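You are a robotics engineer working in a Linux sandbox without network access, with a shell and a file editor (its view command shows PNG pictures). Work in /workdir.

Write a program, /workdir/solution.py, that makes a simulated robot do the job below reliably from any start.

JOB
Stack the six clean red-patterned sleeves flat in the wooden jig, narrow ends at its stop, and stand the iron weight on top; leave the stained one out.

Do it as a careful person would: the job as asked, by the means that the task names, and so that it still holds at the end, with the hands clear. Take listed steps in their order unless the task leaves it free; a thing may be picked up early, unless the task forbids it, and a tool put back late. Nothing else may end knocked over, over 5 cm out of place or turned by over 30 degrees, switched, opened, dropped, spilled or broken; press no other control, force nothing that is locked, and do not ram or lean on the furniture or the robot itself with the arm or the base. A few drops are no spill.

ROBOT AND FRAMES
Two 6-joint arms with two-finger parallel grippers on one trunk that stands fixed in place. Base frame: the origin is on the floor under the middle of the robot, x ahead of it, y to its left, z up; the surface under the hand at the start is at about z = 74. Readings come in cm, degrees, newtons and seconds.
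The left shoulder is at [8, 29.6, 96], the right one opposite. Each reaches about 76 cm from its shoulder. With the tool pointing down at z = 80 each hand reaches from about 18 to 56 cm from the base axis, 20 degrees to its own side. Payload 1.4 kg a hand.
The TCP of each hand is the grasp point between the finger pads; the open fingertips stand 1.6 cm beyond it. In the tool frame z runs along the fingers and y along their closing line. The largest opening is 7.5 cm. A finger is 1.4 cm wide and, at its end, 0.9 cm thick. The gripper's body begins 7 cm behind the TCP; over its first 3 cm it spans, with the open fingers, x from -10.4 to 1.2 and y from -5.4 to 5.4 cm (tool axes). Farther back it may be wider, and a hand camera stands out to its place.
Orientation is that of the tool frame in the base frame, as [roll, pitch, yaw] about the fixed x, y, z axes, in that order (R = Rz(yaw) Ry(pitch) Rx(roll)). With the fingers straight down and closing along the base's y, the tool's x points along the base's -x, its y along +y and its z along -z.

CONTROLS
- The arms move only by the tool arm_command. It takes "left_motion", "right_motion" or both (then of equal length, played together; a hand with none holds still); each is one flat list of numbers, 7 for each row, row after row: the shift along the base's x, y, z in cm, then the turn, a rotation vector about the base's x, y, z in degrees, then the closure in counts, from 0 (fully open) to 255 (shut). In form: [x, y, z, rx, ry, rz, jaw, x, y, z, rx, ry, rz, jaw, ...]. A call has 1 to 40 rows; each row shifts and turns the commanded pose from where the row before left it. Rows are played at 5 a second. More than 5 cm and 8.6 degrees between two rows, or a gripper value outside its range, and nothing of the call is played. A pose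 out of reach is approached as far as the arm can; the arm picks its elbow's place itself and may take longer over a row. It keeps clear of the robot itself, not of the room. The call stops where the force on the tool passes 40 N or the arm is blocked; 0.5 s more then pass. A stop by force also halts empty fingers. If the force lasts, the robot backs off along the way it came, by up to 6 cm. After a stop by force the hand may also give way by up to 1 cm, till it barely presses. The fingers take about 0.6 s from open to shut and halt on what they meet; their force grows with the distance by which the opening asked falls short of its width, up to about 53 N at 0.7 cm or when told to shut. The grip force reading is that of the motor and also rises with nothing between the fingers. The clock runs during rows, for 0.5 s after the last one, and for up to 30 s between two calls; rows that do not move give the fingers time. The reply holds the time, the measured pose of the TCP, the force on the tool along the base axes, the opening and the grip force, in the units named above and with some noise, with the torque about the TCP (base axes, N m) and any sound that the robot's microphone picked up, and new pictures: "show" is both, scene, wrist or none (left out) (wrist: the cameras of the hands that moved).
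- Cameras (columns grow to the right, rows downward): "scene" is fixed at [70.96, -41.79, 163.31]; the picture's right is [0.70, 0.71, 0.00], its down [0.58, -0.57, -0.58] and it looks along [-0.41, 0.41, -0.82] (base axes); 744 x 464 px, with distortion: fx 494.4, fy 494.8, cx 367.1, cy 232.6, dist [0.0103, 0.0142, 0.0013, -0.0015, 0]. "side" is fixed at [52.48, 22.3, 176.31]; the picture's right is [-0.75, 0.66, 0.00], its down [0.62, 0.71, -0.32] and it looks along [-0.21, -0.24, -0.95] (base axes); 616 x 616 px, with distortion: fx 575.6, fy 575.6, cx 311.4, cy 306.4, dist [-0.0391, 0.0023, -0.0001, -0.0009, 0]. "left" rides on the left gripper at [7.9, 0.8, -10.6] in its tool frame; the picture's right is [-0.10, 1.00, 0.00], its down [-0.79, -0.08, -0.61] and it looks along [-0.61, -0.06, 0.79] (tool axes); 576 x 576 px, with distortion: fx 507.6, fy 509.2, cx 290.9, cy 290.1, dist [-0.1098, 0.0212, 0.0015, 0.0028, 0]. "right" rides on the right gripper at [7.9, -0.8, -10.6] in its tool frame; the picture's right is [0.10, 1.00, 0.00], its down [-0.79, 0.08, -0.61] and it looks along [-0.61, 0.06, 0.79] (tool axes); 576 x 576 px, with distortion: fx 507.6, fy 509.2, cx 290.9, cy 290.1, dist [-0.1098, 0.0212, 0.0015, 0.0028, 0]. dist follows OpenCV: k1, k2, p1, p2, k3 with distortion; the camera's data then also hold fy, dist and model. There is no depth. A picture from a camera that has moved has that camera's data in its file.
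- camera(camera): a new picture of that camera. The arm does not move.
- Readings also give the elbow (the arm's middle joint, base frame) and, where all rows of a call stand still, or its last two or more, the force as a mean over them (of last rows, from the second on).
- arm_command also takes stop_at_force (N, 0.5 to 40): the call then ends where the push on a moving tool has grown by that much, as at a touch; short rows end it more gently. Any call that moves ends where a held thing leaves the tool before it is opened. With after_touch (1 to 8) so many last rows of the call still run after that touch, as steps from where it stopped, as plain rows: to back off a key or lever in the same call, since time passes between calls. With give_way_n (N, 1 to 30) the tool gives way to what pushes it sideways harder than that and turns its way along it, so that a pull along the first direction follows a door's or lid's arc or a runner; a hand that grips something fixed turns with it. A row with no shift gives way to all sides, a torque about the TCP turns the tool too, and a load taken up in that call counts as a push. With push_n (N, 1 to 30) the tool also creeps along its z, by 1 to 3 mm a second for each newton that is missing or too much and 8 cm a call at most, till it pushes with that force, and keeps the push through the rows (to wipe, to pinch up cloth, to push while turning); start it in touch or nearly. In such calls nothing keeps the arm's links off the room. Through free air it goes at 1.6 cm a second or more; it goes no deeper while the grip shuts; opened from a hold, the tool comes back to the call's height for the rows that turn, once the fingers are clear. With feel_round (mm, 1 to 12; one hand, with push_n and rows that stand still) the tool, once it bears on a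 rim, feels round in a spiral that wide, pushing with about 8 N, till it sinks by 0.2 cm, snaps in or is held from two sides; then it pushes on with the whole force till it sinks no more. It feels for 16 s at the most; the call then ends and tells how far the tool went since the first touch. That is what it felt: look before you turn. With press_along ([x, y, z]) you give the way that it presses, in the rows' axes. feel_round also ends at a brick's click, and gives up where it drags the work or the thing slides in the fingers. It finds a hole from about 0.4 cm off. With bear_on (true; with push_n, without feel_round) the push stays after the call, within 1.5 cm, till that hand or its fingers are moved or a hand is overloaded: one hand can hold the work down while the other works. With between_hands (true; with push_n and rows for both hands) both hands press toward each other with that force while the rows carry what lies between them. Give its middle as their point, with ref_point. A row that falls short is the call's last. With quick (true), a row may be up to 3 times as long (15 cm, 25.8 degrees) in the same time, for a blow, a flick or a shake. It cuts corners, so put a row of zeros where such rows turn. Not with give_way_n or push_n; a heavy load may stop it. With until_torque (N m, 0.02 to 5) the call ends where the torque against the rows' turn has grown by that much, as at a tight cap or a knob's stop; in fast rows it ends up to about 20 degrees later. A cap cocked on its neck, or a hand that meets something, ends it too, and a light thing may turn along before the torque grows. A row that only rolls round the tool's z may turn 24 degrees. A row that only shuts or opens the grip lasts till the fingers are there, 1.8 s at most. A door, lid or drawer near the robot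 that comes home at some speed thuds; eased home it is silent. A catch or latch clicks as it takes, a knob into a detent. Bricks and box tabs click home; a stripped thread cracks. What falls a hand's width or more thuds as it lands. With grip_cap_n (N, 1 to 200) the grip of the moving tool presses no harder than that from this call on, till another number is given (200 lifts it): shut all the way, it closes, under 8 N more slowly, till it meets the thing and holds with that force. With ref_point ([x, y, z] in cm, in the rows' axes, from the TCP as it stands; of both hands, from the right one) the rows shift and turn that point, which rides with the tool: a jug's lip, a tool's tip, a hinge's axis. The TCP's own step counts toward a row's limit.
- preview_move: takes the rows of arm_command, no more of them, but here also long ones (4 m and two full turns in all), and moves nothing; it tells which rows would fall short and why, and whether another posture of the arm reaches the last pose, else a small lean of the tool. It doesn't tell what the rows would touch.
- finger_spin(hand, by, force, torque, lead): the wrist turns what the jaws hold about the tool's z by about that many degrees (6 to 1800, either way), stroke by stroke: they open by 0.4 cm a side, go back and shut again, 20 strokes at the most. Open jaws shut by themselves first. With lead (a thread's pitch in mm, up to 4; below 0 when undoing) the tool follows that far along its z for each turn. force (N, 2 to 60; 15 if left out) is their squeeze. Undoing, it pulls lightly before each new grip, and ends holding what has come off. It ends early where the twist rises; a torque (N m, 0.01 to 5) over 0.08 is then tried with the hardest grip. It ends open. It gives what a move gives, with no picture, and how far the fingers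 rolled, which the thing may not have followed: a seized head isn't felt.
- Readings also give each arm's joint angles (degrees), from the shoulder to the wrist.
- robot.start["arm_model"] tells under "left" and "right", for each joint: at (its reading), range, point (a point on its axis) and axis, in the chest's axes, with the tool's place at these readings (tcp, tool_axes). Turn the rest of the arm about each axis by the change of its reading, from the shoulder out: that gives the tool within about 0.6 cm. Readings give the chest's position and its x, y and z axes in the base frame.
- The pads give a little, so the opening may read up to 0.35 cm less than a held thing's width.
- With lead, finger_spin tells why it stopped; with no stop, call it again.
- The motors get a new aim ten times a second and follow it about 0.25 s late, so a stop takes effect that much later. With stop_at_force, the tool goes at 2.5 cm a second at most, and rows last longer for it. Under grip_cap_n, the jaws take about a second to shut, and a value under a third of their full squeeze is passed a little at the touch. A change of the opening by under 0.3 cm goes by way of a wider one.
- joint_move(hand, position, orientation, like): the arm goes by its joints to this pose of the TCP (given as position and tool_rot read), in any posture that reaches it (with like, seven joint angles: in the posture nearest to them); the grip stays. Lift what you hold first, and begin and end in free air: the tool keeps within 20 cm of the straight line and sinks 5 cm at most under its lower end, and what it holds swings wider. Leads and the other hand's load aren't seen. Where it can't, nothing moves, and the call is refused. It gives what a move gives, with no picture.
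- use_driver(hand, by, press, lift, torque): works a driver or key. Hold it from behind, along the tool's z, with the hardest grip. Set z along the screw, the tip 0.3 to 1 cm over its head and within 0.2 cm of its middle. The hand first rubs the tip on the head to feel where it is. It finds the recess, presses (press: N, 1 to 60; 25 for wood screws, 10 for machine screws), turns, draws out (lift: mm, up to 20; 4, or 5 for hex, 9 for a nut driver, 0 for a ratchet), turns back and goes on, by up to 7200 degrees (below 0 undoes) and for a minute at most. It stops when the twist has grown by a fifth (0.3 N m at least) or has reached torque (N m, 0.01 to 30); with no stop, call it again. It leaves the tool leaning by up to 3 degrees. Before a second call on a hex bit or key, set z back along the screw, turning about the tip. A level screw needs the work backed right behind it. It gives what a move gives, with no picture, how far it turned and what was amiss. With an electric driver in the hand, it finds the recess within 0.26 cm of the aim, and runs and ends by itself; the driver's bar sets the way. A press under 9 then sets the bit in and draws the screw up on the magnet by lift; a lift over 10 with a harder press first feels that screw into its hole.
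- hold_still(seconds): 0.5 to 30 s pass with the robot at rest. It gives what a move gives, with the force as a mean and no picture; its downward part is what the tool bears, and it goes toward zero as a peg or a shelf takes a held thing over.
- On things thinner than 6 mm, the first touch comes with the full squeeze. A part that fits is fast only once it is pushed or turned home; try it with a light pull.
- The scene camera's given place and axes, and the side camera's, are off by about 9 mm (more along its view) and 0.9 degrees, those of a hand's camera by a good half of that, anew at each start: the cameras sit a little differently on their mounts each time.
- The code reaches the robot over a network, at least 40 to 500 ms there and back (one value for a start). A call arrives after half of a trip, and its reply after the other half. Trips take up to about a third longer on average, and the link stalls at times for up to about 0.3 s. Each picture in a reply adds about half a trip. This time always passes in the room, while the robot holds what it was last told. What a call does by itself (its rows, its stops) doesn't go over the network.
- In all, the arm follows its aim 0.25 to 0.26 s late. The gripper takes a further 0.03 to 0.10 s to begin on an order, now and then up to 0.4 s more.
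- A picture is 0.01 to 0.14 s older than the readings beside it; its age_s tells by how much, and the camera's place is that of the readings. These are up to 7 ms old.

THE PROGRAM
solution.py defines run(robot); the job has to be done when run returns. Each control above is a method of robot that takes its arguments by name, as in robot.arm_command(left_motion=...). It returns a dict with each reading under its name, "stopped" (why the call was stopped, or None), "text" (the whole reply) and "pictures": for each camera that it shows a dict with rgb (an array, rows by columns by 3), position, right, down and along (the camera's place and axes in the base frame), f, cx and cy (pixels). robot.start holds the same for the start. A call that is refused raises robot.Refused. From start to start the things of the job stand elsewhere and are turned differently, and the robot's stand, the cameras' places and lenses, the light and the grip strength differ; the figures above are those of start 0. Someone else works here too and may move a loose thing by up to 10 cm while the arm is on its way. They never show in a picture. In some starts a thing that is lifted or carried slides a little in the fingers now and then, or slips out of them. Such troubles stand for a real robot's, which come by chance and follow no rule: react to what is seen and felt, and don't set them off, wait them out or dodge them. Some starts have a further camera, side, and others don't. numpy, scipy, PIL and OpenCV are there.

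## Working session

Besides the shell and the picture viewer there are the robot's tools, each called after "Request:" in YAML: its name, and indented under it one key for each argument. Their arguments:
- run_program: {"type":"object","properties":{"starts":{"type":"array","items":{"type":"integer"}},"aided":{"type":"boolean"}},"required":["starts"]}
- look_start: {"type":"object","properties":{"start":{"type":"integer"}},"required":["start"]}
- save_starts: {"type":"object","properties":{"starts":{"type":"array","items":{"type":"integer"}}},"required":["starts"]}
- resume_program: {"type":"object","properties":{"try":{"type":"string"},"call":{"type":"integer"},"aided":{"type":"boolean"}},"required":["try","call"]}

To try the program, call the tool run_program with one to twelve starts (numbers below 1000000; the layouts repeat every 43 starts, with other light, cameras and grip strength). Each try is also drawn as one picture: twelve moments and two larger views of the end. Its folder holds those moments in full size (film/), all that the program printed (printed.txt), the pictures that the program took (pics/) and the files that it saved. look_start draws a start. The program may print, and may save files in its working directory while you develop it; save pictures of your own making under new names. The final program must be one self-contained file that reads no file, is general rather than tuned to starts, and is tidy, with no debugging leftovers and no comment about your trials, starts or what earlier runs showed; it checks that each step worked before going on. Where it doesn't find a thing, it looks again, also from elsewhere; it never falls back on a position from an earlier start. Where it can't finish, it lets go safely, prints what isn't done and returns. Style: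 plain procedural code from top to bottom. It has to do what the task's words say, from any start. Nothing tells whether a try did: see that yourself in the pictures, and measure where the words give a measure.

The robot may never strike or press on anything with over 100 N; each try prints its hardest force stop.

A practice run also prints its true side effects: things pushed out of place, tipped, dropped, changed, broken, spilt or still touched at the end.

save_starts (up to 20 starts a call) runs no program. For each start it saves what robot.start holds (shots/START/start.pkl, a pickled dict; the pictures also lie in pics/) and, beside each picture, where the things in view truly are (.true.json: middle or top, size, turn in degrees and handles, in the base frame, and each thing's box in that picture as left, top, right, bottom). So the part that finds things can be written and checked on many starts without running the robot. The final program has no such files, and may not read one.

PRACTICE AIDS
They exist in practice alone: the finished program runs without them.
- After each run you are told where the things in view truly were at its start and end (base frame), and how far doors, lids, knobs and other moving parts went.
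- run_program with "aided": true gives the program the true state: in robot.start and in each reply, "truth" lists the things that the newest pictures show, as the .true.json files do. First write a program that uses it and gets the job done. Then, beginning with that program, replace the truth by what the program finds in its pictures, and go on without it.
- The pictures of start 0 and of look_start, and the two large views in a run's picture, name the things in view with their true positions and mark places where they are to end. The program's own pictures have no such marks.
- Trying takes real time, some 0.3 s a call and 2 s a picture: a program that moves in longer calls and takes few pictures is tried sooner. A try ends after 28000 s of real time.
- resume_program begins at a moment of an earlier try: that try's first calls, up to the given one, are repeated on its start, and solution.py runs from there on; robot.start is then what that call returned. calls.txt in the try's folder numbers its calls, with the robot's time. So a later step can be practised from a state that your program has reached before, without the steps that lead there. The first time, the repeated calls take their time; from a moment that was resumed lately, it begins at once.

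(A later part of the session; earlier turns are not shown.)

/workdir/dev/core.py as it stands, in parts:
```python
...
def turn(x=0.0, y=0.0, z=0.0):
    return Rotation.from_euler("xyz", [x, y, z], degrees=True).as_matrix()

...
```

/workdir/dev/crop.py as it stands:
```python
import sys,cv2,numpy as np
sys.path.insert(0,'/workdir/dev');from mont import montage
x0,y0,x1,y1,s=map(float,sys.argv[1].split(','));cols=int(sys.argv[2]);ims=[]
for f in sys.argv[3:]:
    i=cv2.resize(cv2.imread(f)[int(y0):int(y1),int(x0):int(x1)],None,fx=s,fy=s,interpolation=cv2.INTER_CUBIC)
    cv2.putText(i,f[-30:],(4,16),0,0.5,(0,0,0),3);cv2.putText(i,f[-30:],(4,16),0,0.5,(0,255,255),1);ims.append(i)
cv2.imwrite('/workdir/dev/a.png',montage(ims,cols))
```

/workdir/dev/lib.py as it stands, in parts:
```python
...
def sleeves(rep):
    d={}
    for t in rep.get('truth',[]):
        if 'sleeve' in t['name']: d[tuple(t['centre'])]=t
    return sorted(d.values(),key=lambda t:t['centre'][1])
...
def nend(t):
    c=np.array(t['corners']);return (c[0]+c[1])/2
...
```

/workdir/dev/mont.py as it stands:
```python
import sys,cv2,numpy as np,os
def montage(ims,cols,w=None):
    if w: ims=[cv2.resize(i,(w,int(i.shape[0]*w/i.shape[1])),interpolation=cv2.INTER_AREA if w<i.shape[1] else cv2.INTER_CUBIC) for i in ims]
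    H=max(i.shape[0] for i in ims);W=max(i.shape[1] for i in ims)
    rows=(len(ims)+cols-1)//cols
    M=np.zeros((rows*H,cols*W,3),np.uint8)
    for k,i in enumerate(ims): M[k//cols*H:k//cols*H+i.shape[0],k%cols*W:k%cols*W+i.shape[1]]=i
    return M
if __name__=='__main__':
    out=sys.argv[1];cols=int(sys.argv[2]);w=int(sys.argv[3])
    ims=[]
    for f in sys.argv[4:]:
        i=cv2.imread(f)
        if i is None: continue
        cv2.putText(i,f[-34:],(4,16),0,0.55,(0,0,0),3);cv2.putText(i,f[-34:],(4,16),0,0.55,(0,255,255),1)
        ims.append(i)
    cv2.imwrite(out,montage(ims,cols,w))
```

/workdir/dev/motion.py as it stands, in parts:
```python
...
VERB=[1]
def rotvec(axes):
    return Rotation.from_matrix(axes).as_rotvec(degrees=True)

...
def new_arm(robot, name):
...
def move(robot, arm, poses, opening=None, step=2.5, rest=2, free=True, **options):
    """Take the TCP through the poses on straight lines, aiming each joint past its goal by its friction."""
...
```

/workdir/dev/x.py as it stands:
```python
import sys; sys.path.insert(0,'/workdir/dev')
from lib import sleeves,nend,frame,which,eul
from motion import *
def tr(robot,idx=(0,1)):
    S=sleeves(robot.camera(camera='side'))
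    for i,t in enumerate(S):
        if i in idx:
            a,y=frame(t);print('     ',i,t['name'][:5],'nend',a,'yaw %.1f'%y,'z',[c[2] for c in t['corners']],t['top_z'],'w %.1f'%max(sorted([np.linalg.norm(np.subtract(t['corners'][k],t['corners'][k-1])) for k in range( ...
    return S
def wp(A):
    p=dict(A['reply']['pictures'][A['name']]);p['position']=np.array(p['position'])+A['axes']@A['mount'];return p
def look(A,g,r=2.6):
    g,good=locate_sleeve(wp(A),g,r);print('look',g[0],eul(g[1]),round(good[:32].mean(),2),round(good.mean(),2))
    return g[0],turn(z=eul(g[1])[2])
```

Request:
run_program:
  starts: [1]
  aided: true

```text
start 1: the program ran to its end; ended at 73 s after 51 calls; force stops 0; side effects: none; picture: runs/024_start1/film.png
truly, at the start (base frame, cm): red-patterned sleeve middle [43.4, 39.2, 75.0]; red-patterned sleeve middle [43.7, 31.9, 75.0]; red-patterned sleeve middle [44.0, 25.1, 75.0]; red-patterned sleeve middle [43.4, 17.9, 75.0]; red-patterned sleeve middle [44.0, 3.9, 75.0]; red-patterned sleeve middle [43.4, -3.2, 75.0]; round iron weight middle [63.7, -15.8, 76.3], turned -60.0 degrees; red locking key middle [33.5, -37.0, 75.0], turned -83.0 degrees; steel printing frame middle [36.0, -54.5, 74.9], turned -90.0 degrees; red locking key middle [41.5, -37.0, 75.0], turned -98.0 degrees; stained red-patterned sleeve middle [43.7, 11.1, 75.0]; spit picture block middle [52.8, -41.5, 75.2], turned -2.0 degrees; letter r block middle [52.8, -48.0, 75.2], turned -96.0 degrees; letter a block middle [52.8, -35.0, 75.2], turned -87.0 degrees; letter a block middle [60.5, -46.1, 75.2], turned 88.0 degrees; letter o block middle [60.5, -40.6, 75.2], turned -85.0 degrees
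truly, at the end (base frame, cm): red-patterned sleeve middle [43.4, 39.2, 75.0]; red-patterned sleeve middle [43.7, 31.9, 75.0]; red-patterned sleeve middle [44.0, 25.1, 75.0]; red-patterned sleeve middle [43.4, 17.9, 75.0]; red-patterned sleeve middle [42.6, 5.8, 75.0]; red-patterned sleeve middle [40.0, -0.5, 75.0]; round iron weight middle [63.7, -15.8, 76.3], turned -60.0 degrees; stained red-patterned sleeve middle [43.5, 11.7, 75.0]; letter a block middle [52.8, -35.0, 75.2], turned -87.0 degrees; red locking key middle [41.5, -37.0, 75.0], turned -98.0 degrees; red locking key middle [33.5, -37.0, 75.0], turned -83.0 degrees; letter m block middle [60.5, -35.0, 75.2], turned -94.0 degrees; spit picture block middle [52.8, -41.5, 75.2], turned -2.0 degrees; letter o block middle [60.5, -40.6, 75.2], turned -85.0 degrees; letter r block middle [52.8, -48.0, 75.2], turned -96.0 degrees; letter a block middle [60.5, -46.1, 75.2], turned 88.0 degrees
H 0.15 table [14.67 -5.62 -1.02] [-5.8 -0.7  3.1]
 slid [15.   -3.42  0.39] [-5.6 -2.2  2.7] [ 0.15 -0.24 -0.1 ]
 gap 0.0 [15.3  -2.43  1.31]
      0 red-p nend [29.8 -2.2 75. ] yaw -2.1 z [75.0, 75.0, 75.1, 75.0] 75.1 w 12.0
      0 red-p nend [29.8 -2.2 75. ] yaw -2.1 z [75.0, 75.0, 75.1, 75.0] 75.1 w 12.0
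      1 red-p nend [30.3  4.  75. ] yaw -0.2 z [75.0, 75.0, 75.0, 75.1] 75.1 w 12.0
H 0 table [14.27 -5.73 -1.07] [ 0.5 -2.3  6.5]
 slid [14.87 -4.15  0.08] [-9.9 -5.2  7.1] [-0.79  0.93 -1.49]
 gap 0.15 [15.37 -2.59  0.64]
      0 red-p nend [30.05 -2.1  74.8 ] yaw -2.1 z [74.8, 75.0, 75.0, 74.8] 75.8 w 12.0
      0 red-p nend [28.55 -4.45 74.85] yaw 7.3 z [74.8, 74.9, 75.0, 75.1] 75.2 w 12.0
      1 red-p nend [29.6  4.3 75. ] yaw 0.4 z [75.0, 75.0, 75.0, 75.1] 75.1 w 12.0
H -0.15 table [14.12 -5.73 -1.05] [-0.3 -2.5  6. ]
 slid [14.96 -4.2   0.06] [-7.8 -6.3  7.6] [-0.21  0.78 -1.5 ]
 gap 0.11 [15.32 -2.42  0.58]
      0 red-p nend [28.75 -5.35 74.55] yaw 12.1 z [74.6, 74.5, 75.0, 75.1] 75.9 w 12.1
      0 red-p nend [27.6  -5.5  74.45] yaw 12.0 z [74.4, 74.5, 75.0, 75.1] 75.4 w 12.0
      1 red-p nend [29.35  5.6  75.  ] yaw -2.6 z [75.0, 75.0, 75.1, 75.0] 75.1 w 12.0
H -0.3 table [14.32 -5.68 -1.06] [ 0.7 -1.4  5.3]
 slid [14.97 -4.25  0.02] [-9.1 -6.6  8.1] [-0.67  0.59 -1.2 ]
 gap 0.15 [15.21 -2.72  0.38]
      0 red-p nend [28.25 -7.05 74.3 ] yaw 18.2 z [74.3, 74.3, 76.0, 76.4] 76.4 w 12.0
      0 red-p nend [27.05 -5.5  74.25] yaw 15.0 z [74.2, 74.3, 75.0, 75.1] 75.4 w 12.0
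      1 red-p nend [28.85  6.55 74.95] yaw -3.3 z [74.9, 75.0, 75.1, 75.0] 75.1 w 12.0
H 0.25 table [14.64 -5.65 -1.06] [-0.4 -1.2  5.3]
 slid [15.06 -4.78  0.1 ] [-10.2  -9.    9. ] [-1.29  1.71 -2.88]
 gap 0.0 [15.72 -2.46  0.92]
      0 red-p nend [27.  -4.9 74.2] yaw 16.0 z [74.1, 74.3, 75.0, 75.1] 75.4 w 12.0
      0 red-p nend [27.  -4.9 74.2] yaw 16.0 z [74.1, 74.3, 75.0, 75.1] 75.4 w 12.0
      1 red-p nend [28.85  6.55 74.95] yaw -3.3 z [74.9, 75.0, 75.1, 75.0] 75.1 w 12.0
H 0.05 table [14.54 -5.61 -0.76] [-0.8 -2.5  7.2]
 slid [14.9  -5.23 -0.09] [-11.5  -9.5   9. ] [-2.66  1.99 -3.17]
 gap 0.01 [15.54 -2.5   0.73]
      0 red-p nend [26.85 -4.3  74.2 ] yaw 15.8 z [74.1, 74.3, 75.0, 75.1] 75.4 w 12.0
```

```bash
cd /workdir/runs/024_start1; head -36 printed.txt | cut -c1-110; cd pics; python3 /workdir/dev/crop.py 130,240,310,420,2 5 $(ls *side.png | tail -n 10)
```

```text
H 0.15 table [14.67 -5.62 -1.02] [-5.8 -0.7  3.1]
 slid [15.   -3.42  0.39] [-5.6 -2.2  2.7] [ 0.15 -0.24 -0.1 ]
 gap 0.0 [15.3  -2.43  1.31]
      0 red-p nend [29.8 -2.2 75. ] yaw -2.1 z [75.0, 75.0, 75.1, 75.0] 75.1 w 12.0
      0 red-p nend [29.8 -2.2 75. ] yaw -2.1 z [75.0, 75.0, 75.1, 75.0] 75.1 w 12.0
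      1 red-p nend [30.3  4.  75. ] yaw -0.2 z [75.0, 75.0, 75.0, 75.1] 75.1 w 12.0
H 0 table [14.27 -5.73 -1.07] [ 0.5 -2.3  6.5]
 slid [14.87 -4.15  0.08] [-9.9 -5.2  7.1] [-0.79  0.93 -1.49]
 gap 0.15 [15.37 -2.59  0.64]
      0 red-p nend [30.05 -2.1  74.8 ] yaw -2.1 z [74.8, 75.0, 75.0, 74.8] 75.8 w 12.0
      0 red-p nend [28.55 -4.45 74.85] yaw 7.3 z [74.8, 74.9, 75.0, 75.1] 75.2 w 12.0
      1 red-p nend [29.6  4.3 75. ] yaw 0.4 z [75.0, 75.0, 75.0, 75.1] 75.1 w 12.0
H -0.15 table [14.12 -5.73 -1.05] [-0.3 -2.5  6. ]
 slid [14.96 -4.2   0.06] [-7.8 -6.3  7.6] [-0.21  0.78 -1.5 ]
 gap 0.11 [15.32 -2.42  0.58]
      0 red-p nend [28.75 -5.35 74.55] yaw 12.1 z [74.6, 74.5, 75.0, 75.1] 75.9 w 12.1
      0 red-p nend [27.6  -5.5  74.45] yaw 12.0 z [74.4, 74.5, 75.0, 75.1] 75.4 w 12.0
      1 red-p nend [29.35  5.6  75.  ] yaw -2.6 z [75.0, 75.0, 75.1, 75.0] 75.1 w 12.0
H -0.3 table [14.32 -5.68 -1.06] [ 0.7 -1.4  5.3]
 slid [14.97 -4.25  0.02] [-9.1 -6.6  8.1] [-0.67  0.59 -1.2 ]
 gap 0.15 [15.21 -2.72  0.38]
      0 red-p nend [28.25 -7.05 74.3 ] yaw 18.2 z [74.3, 74.3, 76.0, 76.4] 76.4 w 12.0
      0 red-p nend [27.05 -5.5  74.25] yaw 15.0 z [74.2, 74.3, 75.0, 75.1] 75.4 w 12.0
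      1 red-p nend [28.85  6.55 74.95] yaw -3.3 z [74.9, 75.0, 75.1, 75.0] 75.1 w 12.0
H 0.25 table [14.64 -5.65 -1.06] [-0.4 -1.2  5.3]
 slid [15.06 -4.78  0.1 ] [-10.2  -9.    9. ] [-1.29  1.71 -2.88]
 gap 0.0 [15.72 -2.46  0.92]
      0 red-p nend [27.  -4.9 74.2] yaw 16.0 z [74.1, 74.3, 75.0, 75.1] 75.4 w 12.0
      0 red-p nend [27.  -4.9 74.2] yaw 16.0 z [74.1, 74.3, 75.0, 75.1] 75.4 w 12.0
      1 red-p nend [28.85  6.55 74.95] yaw -3.3 z [74.9, 75.0, 75.1, 75.0] 75.1 w 12.0
H 0.05 table [14.54 -5.61 -0.76] [-0.8 -2.5  7.2]
 slid [14.9  -5.23 -0.09] [-11.5  -9.5   9. ] [-2.66  1.99 -3.17]
 gap 0.01 [15.54 -2.5   0.73]
      0 red-p nend [26.85 -4.3  74.2 ] yaw 15.8 z [74.1, 74.3, 75.0, 75.1] 75.4 w 12.0
```

View /workdir/dev/a.png

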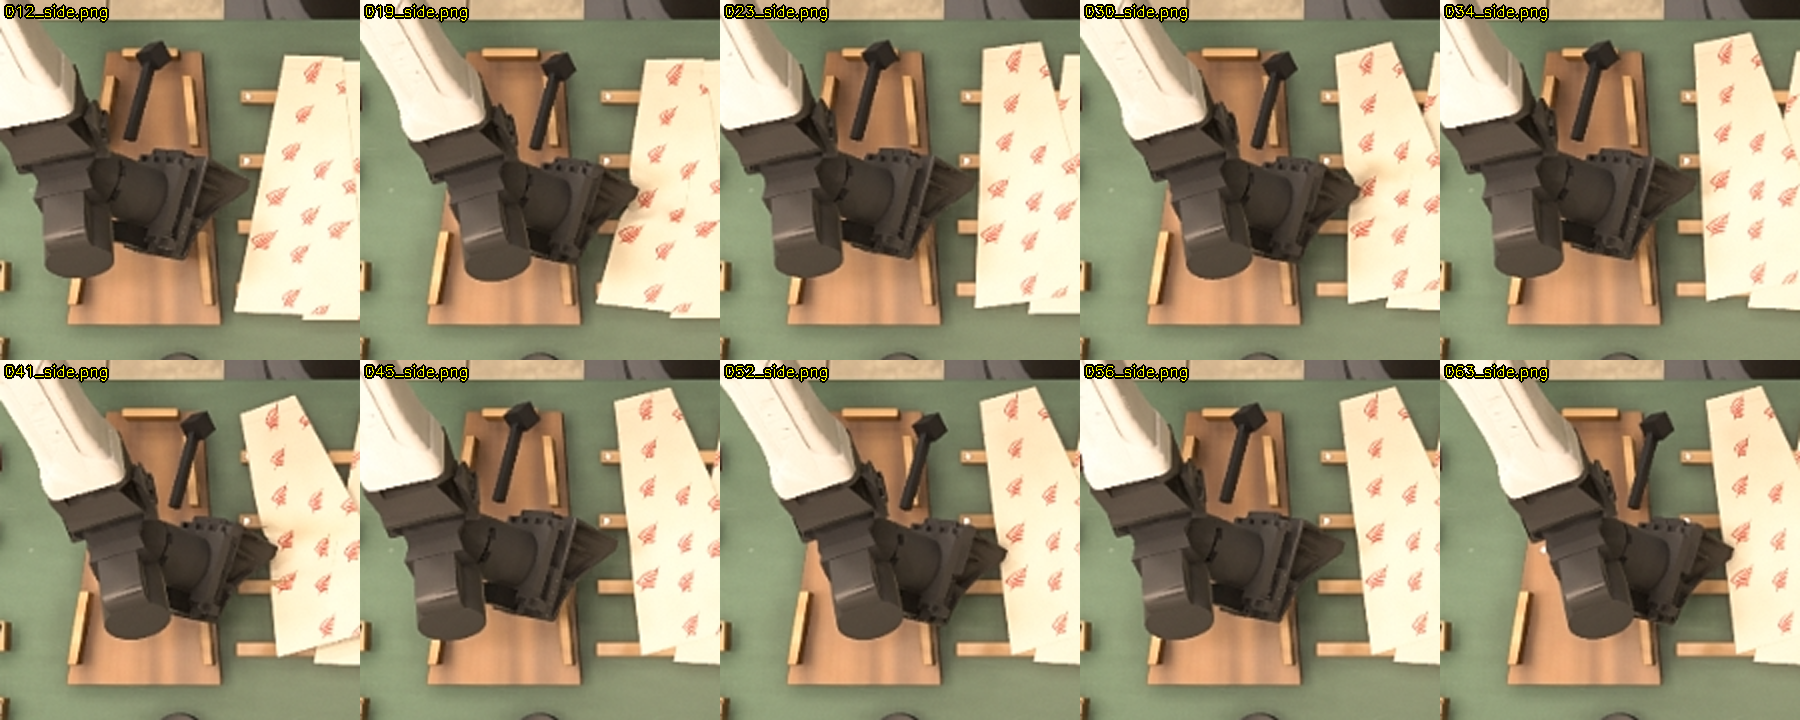

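```bash
cd /workdir
cat > solution.py <<'E'
import sys; sys.path.insert(0,'/workdir/dev')
from x import *
def run(robot):
    A=new_arm(robot,'right');VERB[0]=0
    S=sleeves(robot.start);p0=nend(S[0])+[-1.1,-1.0,.8]
    J=p0+[0.8,-15.6,0]
    for k in (0,1,2):
        p=p0.copy();p[1]=S[k]['centre'][1]+.15-1
        P=lambda x,y,z,R=np.eye(3),g=0,p=p:(p+np.array([x,y,z])-R@DOWN@np.array([0,-g/2,1.6]),R@DOWN)
        tip=lambda g,p=p:A['place']+A['axes']@np.array([0,-g/2,1.6])-p
        R=turn(x=43 if k==0 else 47,z=-14);g=2.6;x=14.7;R2=turn(x=50,z=-14)
        move(robot,A,[P(x-4,-9,9,R,g)],g,show='wrist')
        move(robot,A,[P(x,-5.6,1.5,R,g)],g,show='wrist')
        move(robot,A,[P(x,-5.6,-1.3,R,g)],step=1,free=False,show='wrist')
        z=tip(g)[2];print('table',tip(g),A['force'])
        move(robot,A,[P(x+.3,-3.4,z,R,g)],step=.6,free=False,show='wrist');print(' slid',tip(g)-[0,0,z],A['force'],rotvec(A['axes']@(R@DOWN).T))
        move(robot,A,[],0,rest=4,show='wrist');print(' gap',A['gap'],tip(0)-[0,0,z]);tr(robot,(k,))
        t=tip(0)
        if A['gap']<.05: return
        move(robot,A,[P(t[0],t[1],3,R),P(t[0],t[1]-2,10,R),P(15.5,11,12,R,p=J)],show='wrist');tr(robot,(k,k+1))
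        for y,z in ((3,7),(0,4.5),(-1.5,2),(-2.5,1),(-4.2,.8)):
            move(robot,A,[P(15.5,y,z,R2,p=J)],step=1.2,rest=1,show='wrist');print(tip(0,J));tr(robot,range(k+1) if z<1 else ())
        move(robot,A,[],1.5,rest=3,show='wrist')
        move(robot,A,[P(15.5,-6.7,.8,R2,p=J),P(15.5,-7.5,6,R2,p=J)],step=1.2,show='both');S=tr(robot,range(k+2))
        move(robot,A,[P(9,-9,11,R2,p=J)],show='wrist')
        move(robot,A,[P(3,-2,10,turn(x=15,y=15),p=J)],show='wrist')
E
```

```text
(no output)
```

Request:
run_program:
  starts: [1]
  aided: true

```text
start 1: the program ran to its end; ended at 103 s after 69 calls; force stops 0; side effects: none; picture: runs/025_start1/film.png
truly, at the start (base frame, cm): red-patterned sleeve middle [43.4, 39.2, 75.0]; red-patterned sleeve middle [43.7, 31.9, 75.0]; red-patterned sleeve middle [44.0, 25.1, 75.0]; red-patterned sleeve middle [43.4, 17.9, 75.0]; red-patterned sleeve middle [44.0, 3.9, 75.0]; red-patterned sleeve middle [43.4, -3.2, 75.0]; round iron weight middle [63.7, -15.8, 76.3], turned -60.0 degrees; red locking key middle [33.5, -37.0, 75.0], turned -83.0 degrees; steel printing frame middle [36.0, -54.5, 74.9], turned -90.0 degrees; red locking key middle [41.5, -37.0, 75.0], turned -98.0 degrees; stained red-patterned sleeve middle [43.7, 11.1, 75.0]; spit picture block middle [52.8, -41.5, 75.2], turned -2.0 degrees; letter r block middle [52.8, -48.0, 75.2], turned -96.0 degrees; letter a block middle [52.8, -35.0, 75.2], turned -87.0 degrees; letter a block middle [60.5, -46.1, 75.2], turned 88.0 degrees; letter o block middle [60.5, -40.6, 75.2], turned -85.0 degrees
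truly, at the end (base frame, cm): red-patterned sleeve middle [43.4, 39.2, 75.0]; red-patterned sleeve middle [43.7, 31.9, 75.0]; red-patterned sleeve middle [44.0, 25.0, 75.0]; red-patterned sleeve middle [44.0, 17.3, 75.0]; red-patterned sleeve middle [44.8, -20.1, 75.4]; red-patterned sleeve middle [44.0, -20.0, 75.2]; round iron weight middle [63.7, -15.8, 76.3], turned -60.0 degrees; stained red-patterned sleeve middle [45.4, -19.6, 75.6]; red locking key middle [33.5, -37.0, 75.0], turned -83.0 degrees; red locking key middle [41.5, -37.0, 75.0], turned -98.0 degrees; letter a block middle [52.8, -35.0, 75.2], turned -87.0 degrees; spit picture block middle [52.8, -41.5, 75.2], turned -2.0 degrees; letter m block middle [60.5, -35.0, 75.2], turned -94.0 degrees; letter r block middle [52.8, -48.0, 75.2], turned -96.0 degrees; steel printing frame middle [36.0, -54.5, 74.9], turned -90.0 degrees; letter o block middle [60.5, -40.6, 75.2], turned -85.0 degrees
 w 12.1
      1 red-p nend [30.35  4.3  75.  ] yaw -1.7 z [75.0, 75.0, 75.1, 75.0] 75.1 w 12.0
[15.51  2.9   6.94]
[15.51  0.01  4.57]
[15.47 -1.47  1.99]
[15.38 -2.55  0.99]
[15.6  -4.18  0.95]
      0 red-p nend [ 30.8  -19.75  76.65] yaw 0.5 z [76.1, 77.2, 76.0, 75.2] 77.2 w 12.0
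      0 red-p nend [ 30.75 -19.9   75.2 ] yaw 0.9 z [75.2, 75.2, 75.2, 75.2] 75.4 w 12.0
      1 red-p nend [30.35  4.3  75.  ] yaw -1.7 z [75.0, 75.0, 75.1, 75.0] 75.1 w 12.0
table [14.69 -5.51 -1.  ] [-5.  -2.5  4.4]
 slid [15.08 -3.34  0.13] [-4.5 -2.5  3.9] [ 0.41 -0.41  0.  ]
 gap 0.14 [15.41 -2.44  1.1 ]
      1 red-p nend [30.65  5.25 75.75] yaw -3.3 z [76.2, 75.9, 75.1, 75.3] 76.2 w 12.0
      1 red-p nend [31.35 -6.75 84.  ] yaw -6.8 z [85.9, 84.0, 76.0, 82.1] 87.9 w 12.0
      2 stain nend [30.35 11.   75.  ] yaw -0.4 z [75.0, 75.0, 75.0, 75.1] 75.1 w 12.0
[15.41  3.01  6.83]
[15.33  0.12  4.42]
[15.59 -1.44  2.18]
[15.63 -2.45  1.21]
[15.43 -4.25  0.72]
      0 red-p nend [ 31.15 -19.8   75.8 ] yaw -1.2 z [76.2, 76.7, 75.2, 75.4] 76.7 w 11.8
      1 red-p nend [ 30.3 -20.1  75.2] yaw 0.0 z [75.2, 75.2, 75.2, 75.2] 75.3 w 12.0
      0 red-p nend [ 30.3 -20.1  75.2] yaw 0.0 z [75.2, 75.2, 75.3, 75.2] 75.4 w 12.0
      1 red-p nend [ 31.2 -19.9  75.3] yaw -0.6 z [75.3, 75.3, 75.6, 75.2] 76.3 w 12.0
      2 stain nend [30.35 11.   75.  ] yaw -0.4 z [75.0, 75.0, 75.0, 75.1] 75.1 w 12.0
table [14.73 -5.71 -1.02] [-5.7 -3.7  4.7]
 slid [15.05 -3.39  0.12] [-6.3 -3.9  3.4] [ 0.46 -0.22 -0.1 ]
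 gap 0.13 [15.27 -2.4   1.07]
      2 stain nend [30.8  12.3  75.05] yaw -3.2 z [75.1, 78.7, 78.9, 75.0] 79.3 w 11.9
      2 stain nend [31.55 -6.65 83.65] yaw -7.2 z [85.6, 83.9, 75.8, 81.7] 87.5 w 12.0
      3 red-p nend [30.35 18.   75.  ] yaw -2.8 z [75.0, 75.0, 75.1, 75.0] 75.1 w 12.0
[15.46  3.16  6.88]
[15.5   0.01  4.4 ]
[15.68 -1.5   2.03]
[15.61 -2.45  1.12]
[15.57 -4.16  0.92]
      0 red-p nend [ 31.2  -20.2   75.55] yaw -0.2 z [75.4, 75.7, 76.5, 75.7] 76.8 w 11.8
      1 red-p nend [ 30.3 -20.1  75.2] yaw 0.0 z [75.2, 75.2, 75.2, 75.2] 75.3 w 12.0
      2 stain nend [ 31.8 -19.4  77.9] yaw -2.2 z [77.7, 76.6, 75.6, 78.1] 78.1 w 11.9
      0 red-p nend [ 31.1 -20.2  75.4] yaw 0.0 z [75.3, 75.5, 75.8, 75.2] 76.4 w 12.0
      1 red-p nend [ 30.3 -20.   75.2] yaw -0.2 z [75.2, 75.2, 75.2, 75.2] 75.4 w 12.0
      2 stain nend [ 31.8 -19.   75.3] yaw -2.7 z [75.4, 75.8, 75.2, 75.2] 76.3 w 11.9
      3 red-p nend [30.35 18.   75.  ] yaw -2.8 z [75.0, 75.0, 75.1, 75.0] 75.1 w 12.0
```

```bash
cd /workdir/runs/025_start1; head -20 printed.txt | cut -c1-110; cd pics; python3 /workdir/dev/crop.py 130,240,290,420,1.5 8 $(ls *side.png | tail -n +2)
```

```text
table [14.46 -5.68 -1.05] [ 0.  -0.7  4.8]
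 slid [14.89 -3.73  0.17] [-9.2 -4.   5.2] [-0.05  0.63 -0.6 ]
 gap 0.14 [15.24 -2.57  0.94]
      0 red-p nend [30.   -2.5  74.85] yaw -2.2 z [74.9, 75.0, 75.1, 74.8] 75.8 w 12.0
      0 red-p nend [30.55 -7.7  84.35] yaw -0.9 z [86.5, 84.8, 76.2, 82.2] 87.9 w 12.1
      1 red-p nend [30.35  4.3  75.  ] yaw -1.7 z [75.0, 75.0, 75.1, 75.0] 75.1 w 12.0
[15.51  2.9   6.94]
[15.51  0.01  4.57]
[15.47 -1.47  1.99]
[15.38 -2.55  0.99]
[15.6  -4.18  0.95]
      0 red-p nend [ 30.8  -19.75  76.65] yaw 0.5 z [76.1, 77.2, 76.0, 75.2] 77.2 w 12.0
      0 red-p nend [ 30.75 -19.9   75.2 ] yaw 0.9 z [75.2, 75.2, 75.2, 75.2] 75.4 w 12.0
      1 red-p nend [30.35  4.3  75.  ] yaw -1.7 z [75.0, 75.0, 75.1, 75.0] 75.1 w 12.0
table [14.69 -5.51 -1.  ] [-5.  -2.5  4.4]
 slid [15.08 -3.34  0.13] [-4.5 -2.5  3.9] [ 0.41 -0.41  0.  ]
 gap 0.14 [15.41 -2.44  1.1 ]
      1 red-p nend [30.65  5.25 75.75] yaw -3.3 z [76.2, 75.9, 75.1, 75.3] 76.2 w 12.0
      1 red-p nend [31.35 -6.75 84.  ] yaw -6.8 z [85.9, 84.0, 76.0, 82.1] 87.9 w 12.0
      2 stain nend [30.35 11.   75.  ] yaw -0.4 z [75.0, 75.0, 75.0, 75.1] 75.1 w 12.0
```

View /workdir/dev/a.png

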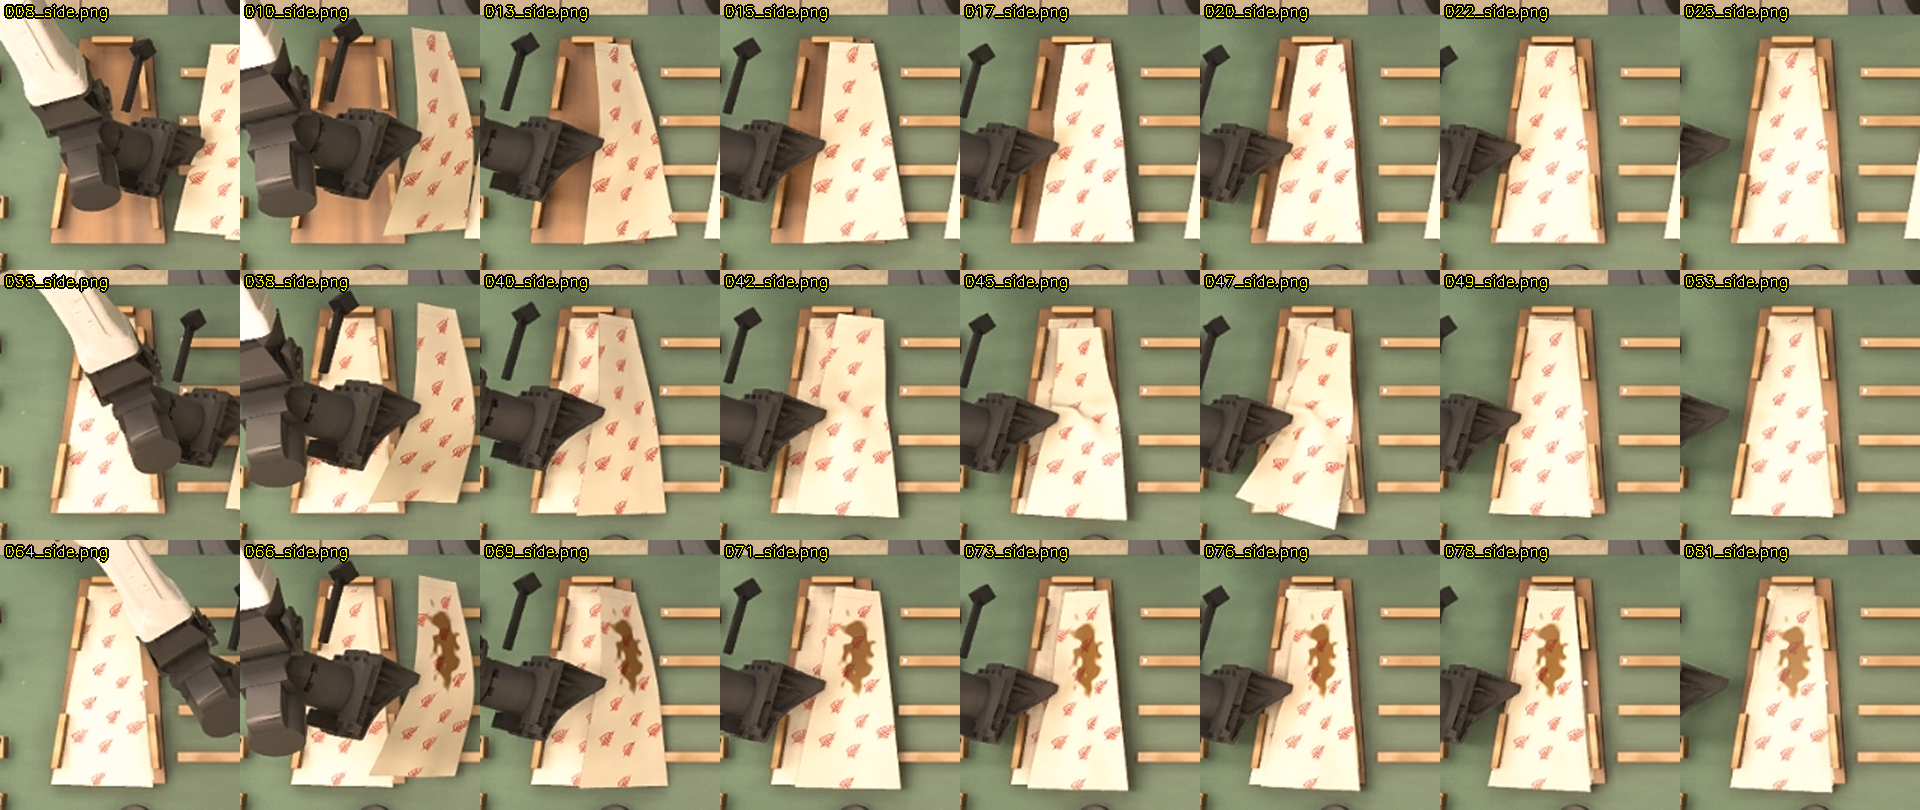

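```bash
cd /workdir/runs/025_start1/pics; ls *right.png | tr '\n' ' '; python3 /workdir/dev/mont.py /workdir/dev/a.png 5 380 $(ls *right.png | sed -n '7,16p;22,31p')
```

```text
000_right.png 001_right.png 002_right.png 004_right.png 005_right.png 006_right.png 009_right.png 011_right.png 014_right.png 016_right.png 018_right.png 021_right.png 023_right.png 024_right.png 026_right.png 027_right.png 029_right.png 030_right.png 031_right.png 033_right.png 034_right.png 036_right.png 039_right.png 041_right.png 044_right.png 046_right.png 048_right.png 051_right.png 052_right.png 054_right.png 055_right.png 057_right.png 058_right.png 060_right.png 061_right.png 062_right.png 065_right.png 067_right.png 070_right.png 072_right.png 074_right.png 077_right.png 079_right.png 080_right.png 082_right.png 083_right.png 
```

View /workdir/dev/a.png

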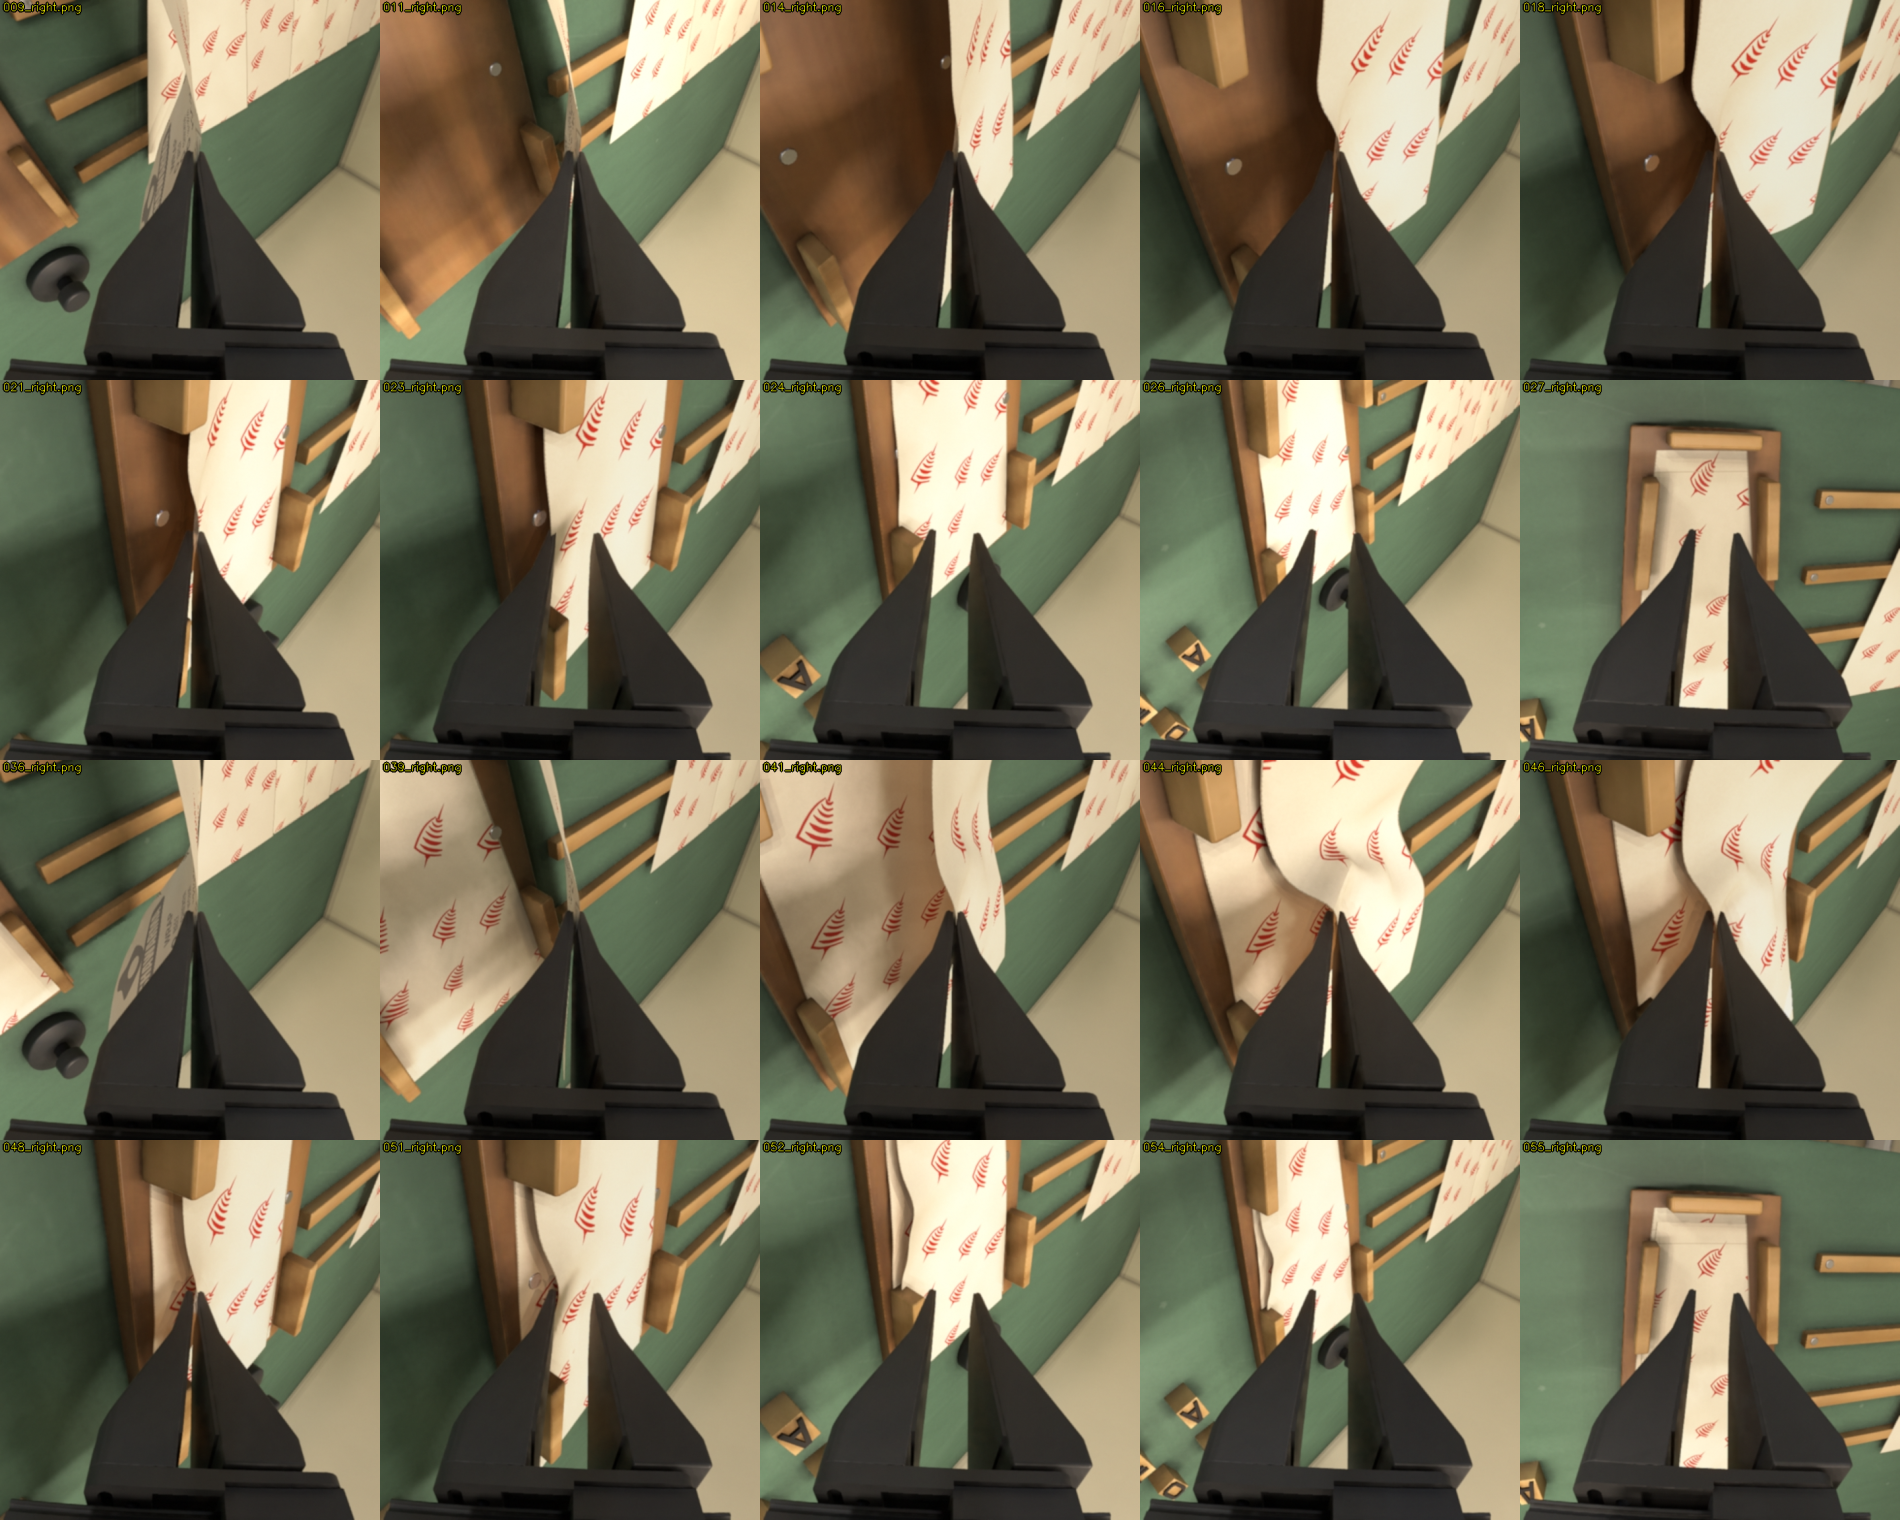

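```bash
cd /workdir
cat > solution.py <<'E'
import sys; sys.path.insert(0,'/workdir/dev')
from x import *
V={0:[(16.5,0,13,62),(16.3,-1,9,62),(16,-2.3,5.5,62),(15.5,-3.6,2.3,62)],
   1:[(20,-2.5,13,80),(19,-2.8,8,80),(17,-3.2,5,72),(15.5,-3.6,2.3,62)],
   2:[(19,1,13,70),(18.5,-.5,9,70),(17,-2.5,5.5,66),(15.5,-3.6,2.3,62)]}
def run(robot):
    A=new_arm(robot,'right');VERB[0]=0
    S=sleeves(robot.start);p0=nend(S[0])+[-1.1,-1.0,.8]
    J=p0+[0.8,-15.6,0]
    for k in (0,1,2):
        p=p0.copy();p[1]=S[k]['centre'][1]+.15-1
        P=lambda x,y,z,R=np.eye(3),g=0,p=p:(p+np.array([x,y,z])-R@DOWN@np.array([0,-g/2,1.6]),R@DOWN)
        tip=lambda g,p=p:A['place']+A['axes']@np.array([0,-g/2,1.6])-p
        R=turn(x=43 if k==0 else 47,z=-14);g=2.6;x=14.9
        move(robot,A,[P(x-4,-9,9,R,g),P(x,-5.6,1.5,R,g)],g)
        move(robot,A,[P(x,-5.6,-1.3,R,g)],step=1,free=False)
        z=tip(g)[2];print('table',tip(g),A['force'])
        move(robot,A,[P(x+.3,-3.6,z,R,g)],step=.6,free=False,show='wrist');print(' slid',tip(g)-[0,0,z],A['force'],rotvec(A['axes']@(R@DOWN).T))
        move(robot,A,[],0,rest=4,show='wrist');print(' gap',A['gap'],tip(0)-[0,0,z]);tr(robot,(k,))
        t=tip(0)
        if A['gap']<.05: return
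        move(robot,A,[P(t[0],t[1],3,R),P(t[0],t[1]-2,10,R),P(t[0],t[1]-5,14,R)],rest=0)
        for x,y,z,phi in V[k]:
            R2=turn(x=phi,z=-14)
            move(robot,A,[P(x,y,z,R2,p=J)],step=1.5,rest=1,show='both');print(tip(0,J))
            for s in tr(robot,()):
                c=np.array(s['corners'])
                if c[:,2].max()>75.6 or z<3 and c[0,1]<-10: print('    ',(c-[30.2,-19.65,75]).round(1).tolist(),s['top_z'])
        move(robot,A,[],2,rest=3,show='wrist')
        move(robot,A,[P(15.5,-6.5,2.3,R2,p=J),P(15.5,-7.5,6,R2,p=J)],step=1.2,show='wrist');S=tr(robot,range(k+2))
E
```

```text
(no output)
```

Request:
run_program:
  starts: [1]
  aided: true

```text
start 1: the program ran to its end; ended at 80 s after 51 calls; force stops 0; side effects: none; picture: runs/026_start1/film.png
truly, at the start (base frame, cm): red-patterned sleeve middle [43.4, 39.2, 75.0]; red-patterned sleeve middle [43.7, 31.9, 75.0]; red-patterned sleeve middle [44.0, 25.1, 75.0]; red-patterned sleeve middle [43.4, 17.9, 75.0]; red-patterned sleeve middle [44.0, 3.9, 75.0]; red-patterned sleeve middle [43.4, -3.2, 75.0]; round iron weight middle [63.7, -15.8, 76.3], turned -60.0 degrees; red locking key middle [33.5, -37.0, 75.0], turned -83.0 degrees; steel printing frame middle [36.0, -54.5, 74.9], turned -90.0 degrees; red locking key middle [41.5, -37.0, 75.0], turned -98.0 degrees; stained red-patterned sleeve middle [43.7, 11.1, 75.0]; spit picture block middle [52.8, -41.5, 75.2], turned -2.0 degrees; letter r block middle [52.8, -48.0, 75.2], turned -96.0 degrees; letter a block middle [52.8, -35.0, 75.2], turned -87.0 degrees; letter a block middle [60.5, -46.1, 75.2], turned 88.0 degrees; letter o block middle [60.5, -40.6, 75.2], turned -85.0 degrees
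truly, at the end (base frame, cm): red-patterned sleeve middle [43.4, 39.2, 75.0]; red-patterned sleeve middle [43.7, 31.9, 75.0]; red-patterned sleeve middle [44.1, 25.0, 75.0]; red-patterned sleeve middle [43.5, 17.9, 75.0]; red-patterned sleeve middle [44.4, -19.6, 75.4]; red-patterned sleeve middle [44.1, -19.4, 75.3]; round iron weight middle [63.7, -15.8, 76.3], turned -60.0 degrees; stained red-patterned sleeve middle [44.0, -19.4, 75.4]; red locking key middle [41.5, -37.0, 75.0], turned -98.0 degrees; letter a block middle [52.8, -35.0, 75.2], turned -87.0 degrees; red locking key middle [33.5, -37.0, 75.0], turned -83.0 degrees; spit picture block middle [52.8, -41.5, 75.2], turned -2.0 degrees; letter m block middle [60.5, -35.0, 75.2], turned -94.0 degrees; letter o block middle [60.5, -40.6, 75.2], turned -85.0 degrees; letter r block middle [52.8, -48.0, 75.2], turned -96.0 degrees; letter a block middle [60.5, -46.1, 75.2], turned 88.0 degrees
aw -4.4 z [76.5, 75.2, 75.3, 77.6] 77.6 w 12.0
      1 red-p nend [30.3  4.4 75. ] yaw -2.1 z [75.0, 75.0, 75.1, 75.0] 75.1 w 12.0
table [15.07 -5.56 -1.  ] [ 0.  -0.4  3.3]
 slid [15.25 -3.51  0.14] [-6.5 -2.3  2.8] [ 0.12  0.07 -0.3 ]
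 gap 0.15 [15.47 -2.62  1.04]
      1 red-p nend [30.5   5.3  75.05] yaw -4.0 z [75.1, 79.4, 79.6, 75.0] 79.6 w 12.1
[20.09 -2.59 13.02]
     [[0.2, -1.0, 1.5], [26.6, -6.2, 0.2], [27.6, 5.7, 0.3], [0.8, 4.5, 2.6]] 77.6
     [[5.9, -1.6, 8.5], [31.0, -5.0, 10.3], [31.4, 6.7, 7.7], [6.2, 3.7, 6.7]] 88.4
[18.81 -2.61  7.62]
     [[0.2, -1.0, 1.5], [26.6, -6.2, 0.2], [27.6, 5.7, 0.3], [0.8, 4.5, 2.6]] 77.6
     [[4.4, 4.1, 2.5], [4.3, -1.2, 3.9], [29.7, -5.0, 4.5], [30.0, 6.7, 1.9]] 82.9
[17.25 -3.24  5.25]
     [[0.2, -1.0, 1.5], [26.6, -6.2, 0.2], [27.5, 5.7, 0.2], [0.8, 4.5, 2.6]] 77.6
     [[2.2, -1.6, 4.0], [28.4, -5.9, 3.0], [28.9, 5.7, 0.0], [2.3, 3.8, 2.5]] 80.5
[15.63 -3.58  2.44]
     [[0.8, -1.5, 3.9], [27.1, -6.4, 0.8], [27.8, 5.5, 0.2], [1.2, 4.1, 3.8]] 78.9
     [[0.2, -1.2, 1.7], [26.6, -6.2, 0.2], [27.5, 5.6, 0.2], [0.8, 4.3, 2.6]] 77.7
      0 red-p nend [ 30.8 -19.2  75.3] yaw -1.5 z [75.3, 75.6, 75.2, 75.3] 75.7 w 12.0
      1 red-p nend [ 30.4 -18.9  75.2] yaw -1.9 z [75.2, 75.6, 75.2, 75.2] 75.6 w 12.0
      2 stain nend [29.7 11.1 75. ] yaw -0.2 z [75.0, 75.0, 75.0, 75.1] 75.1 w 12.0
table [14.84 -5.53 -1.01] [-6.2 -3.8  3.4]
 slid [15.16 -3.62  0.01] [-6.1 -3.1  3.2] [-0.07  0.53  0.2 ]
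 gap 0.15 [15.38 -2.71  0.95]
      2 stain nend [29.95 11.9  76.6 ] yaw 0.3 z [76.3, 76.9, 75.7, 78.1] 78.1 w 12.0
[19.03  0.94 13.03]
     [[4.5, 0.2, 9.5], [29.3, -1.9, 9.1], [28.7, 9.1, 4.4], [4.1, 5.3, 7.3]] 88.6
[18.8  -0.55  8.91]
     [[4.5, -1.5, 4.8], [29.4, -3.2, 5.4], [28.9, 7.6, 0.6], [4.2, 3.6, 2.5]] 84.4
[16.49 -2.38  5.44]
     [[1.3, 2.0, 0.3], [1.8, -3.1, 2.5], [28.1, -3.6, 4.7], [27.4, 8.1, 2.4]] 81.0
[15.5  -3.53  2.35]
     [[0.6, 3.2, 0.3], [0.5, -2.4, 0.3], [27.2, -6.2, 0.6], [27.5, 5.7, 0.2]] 75.7
     [[0.1, -2.1, 0.2], [26.7, -6.2, 0.6], [27.2, 5.8, 0.2], [0.3, 3.5, 0.2]] 75.6
     [[0.1, 2.5, 0.3], [0.3, -2.9, 1.8], [27.1, -5.1, 1.5], [26.7, 6.7, 1.3]] 77.9
      0 red-p nend [ 30.7 -19.2  75.3] yaw -1.5 z [75.3, 75.4, 75.3, 75.3] 75.7 w 12.0
      1 red-p nend [ 30.4 -18.9  75.2] yaw -1.9 z [75.2, 75.4, 75.2, 75.2] 75.5 w 12.0
      2 stain nend [ 30.3 -19.9  75.3] yaw 2.1 z [75.3, 75.3, 75.5, 75.3] 75.7 w 12.0
      3 red-p nend [29.8 18.1 75. ] yaw -0.6 z [75.0, 75.0, 75.0, 75.1] 75.1 w 12.0
```

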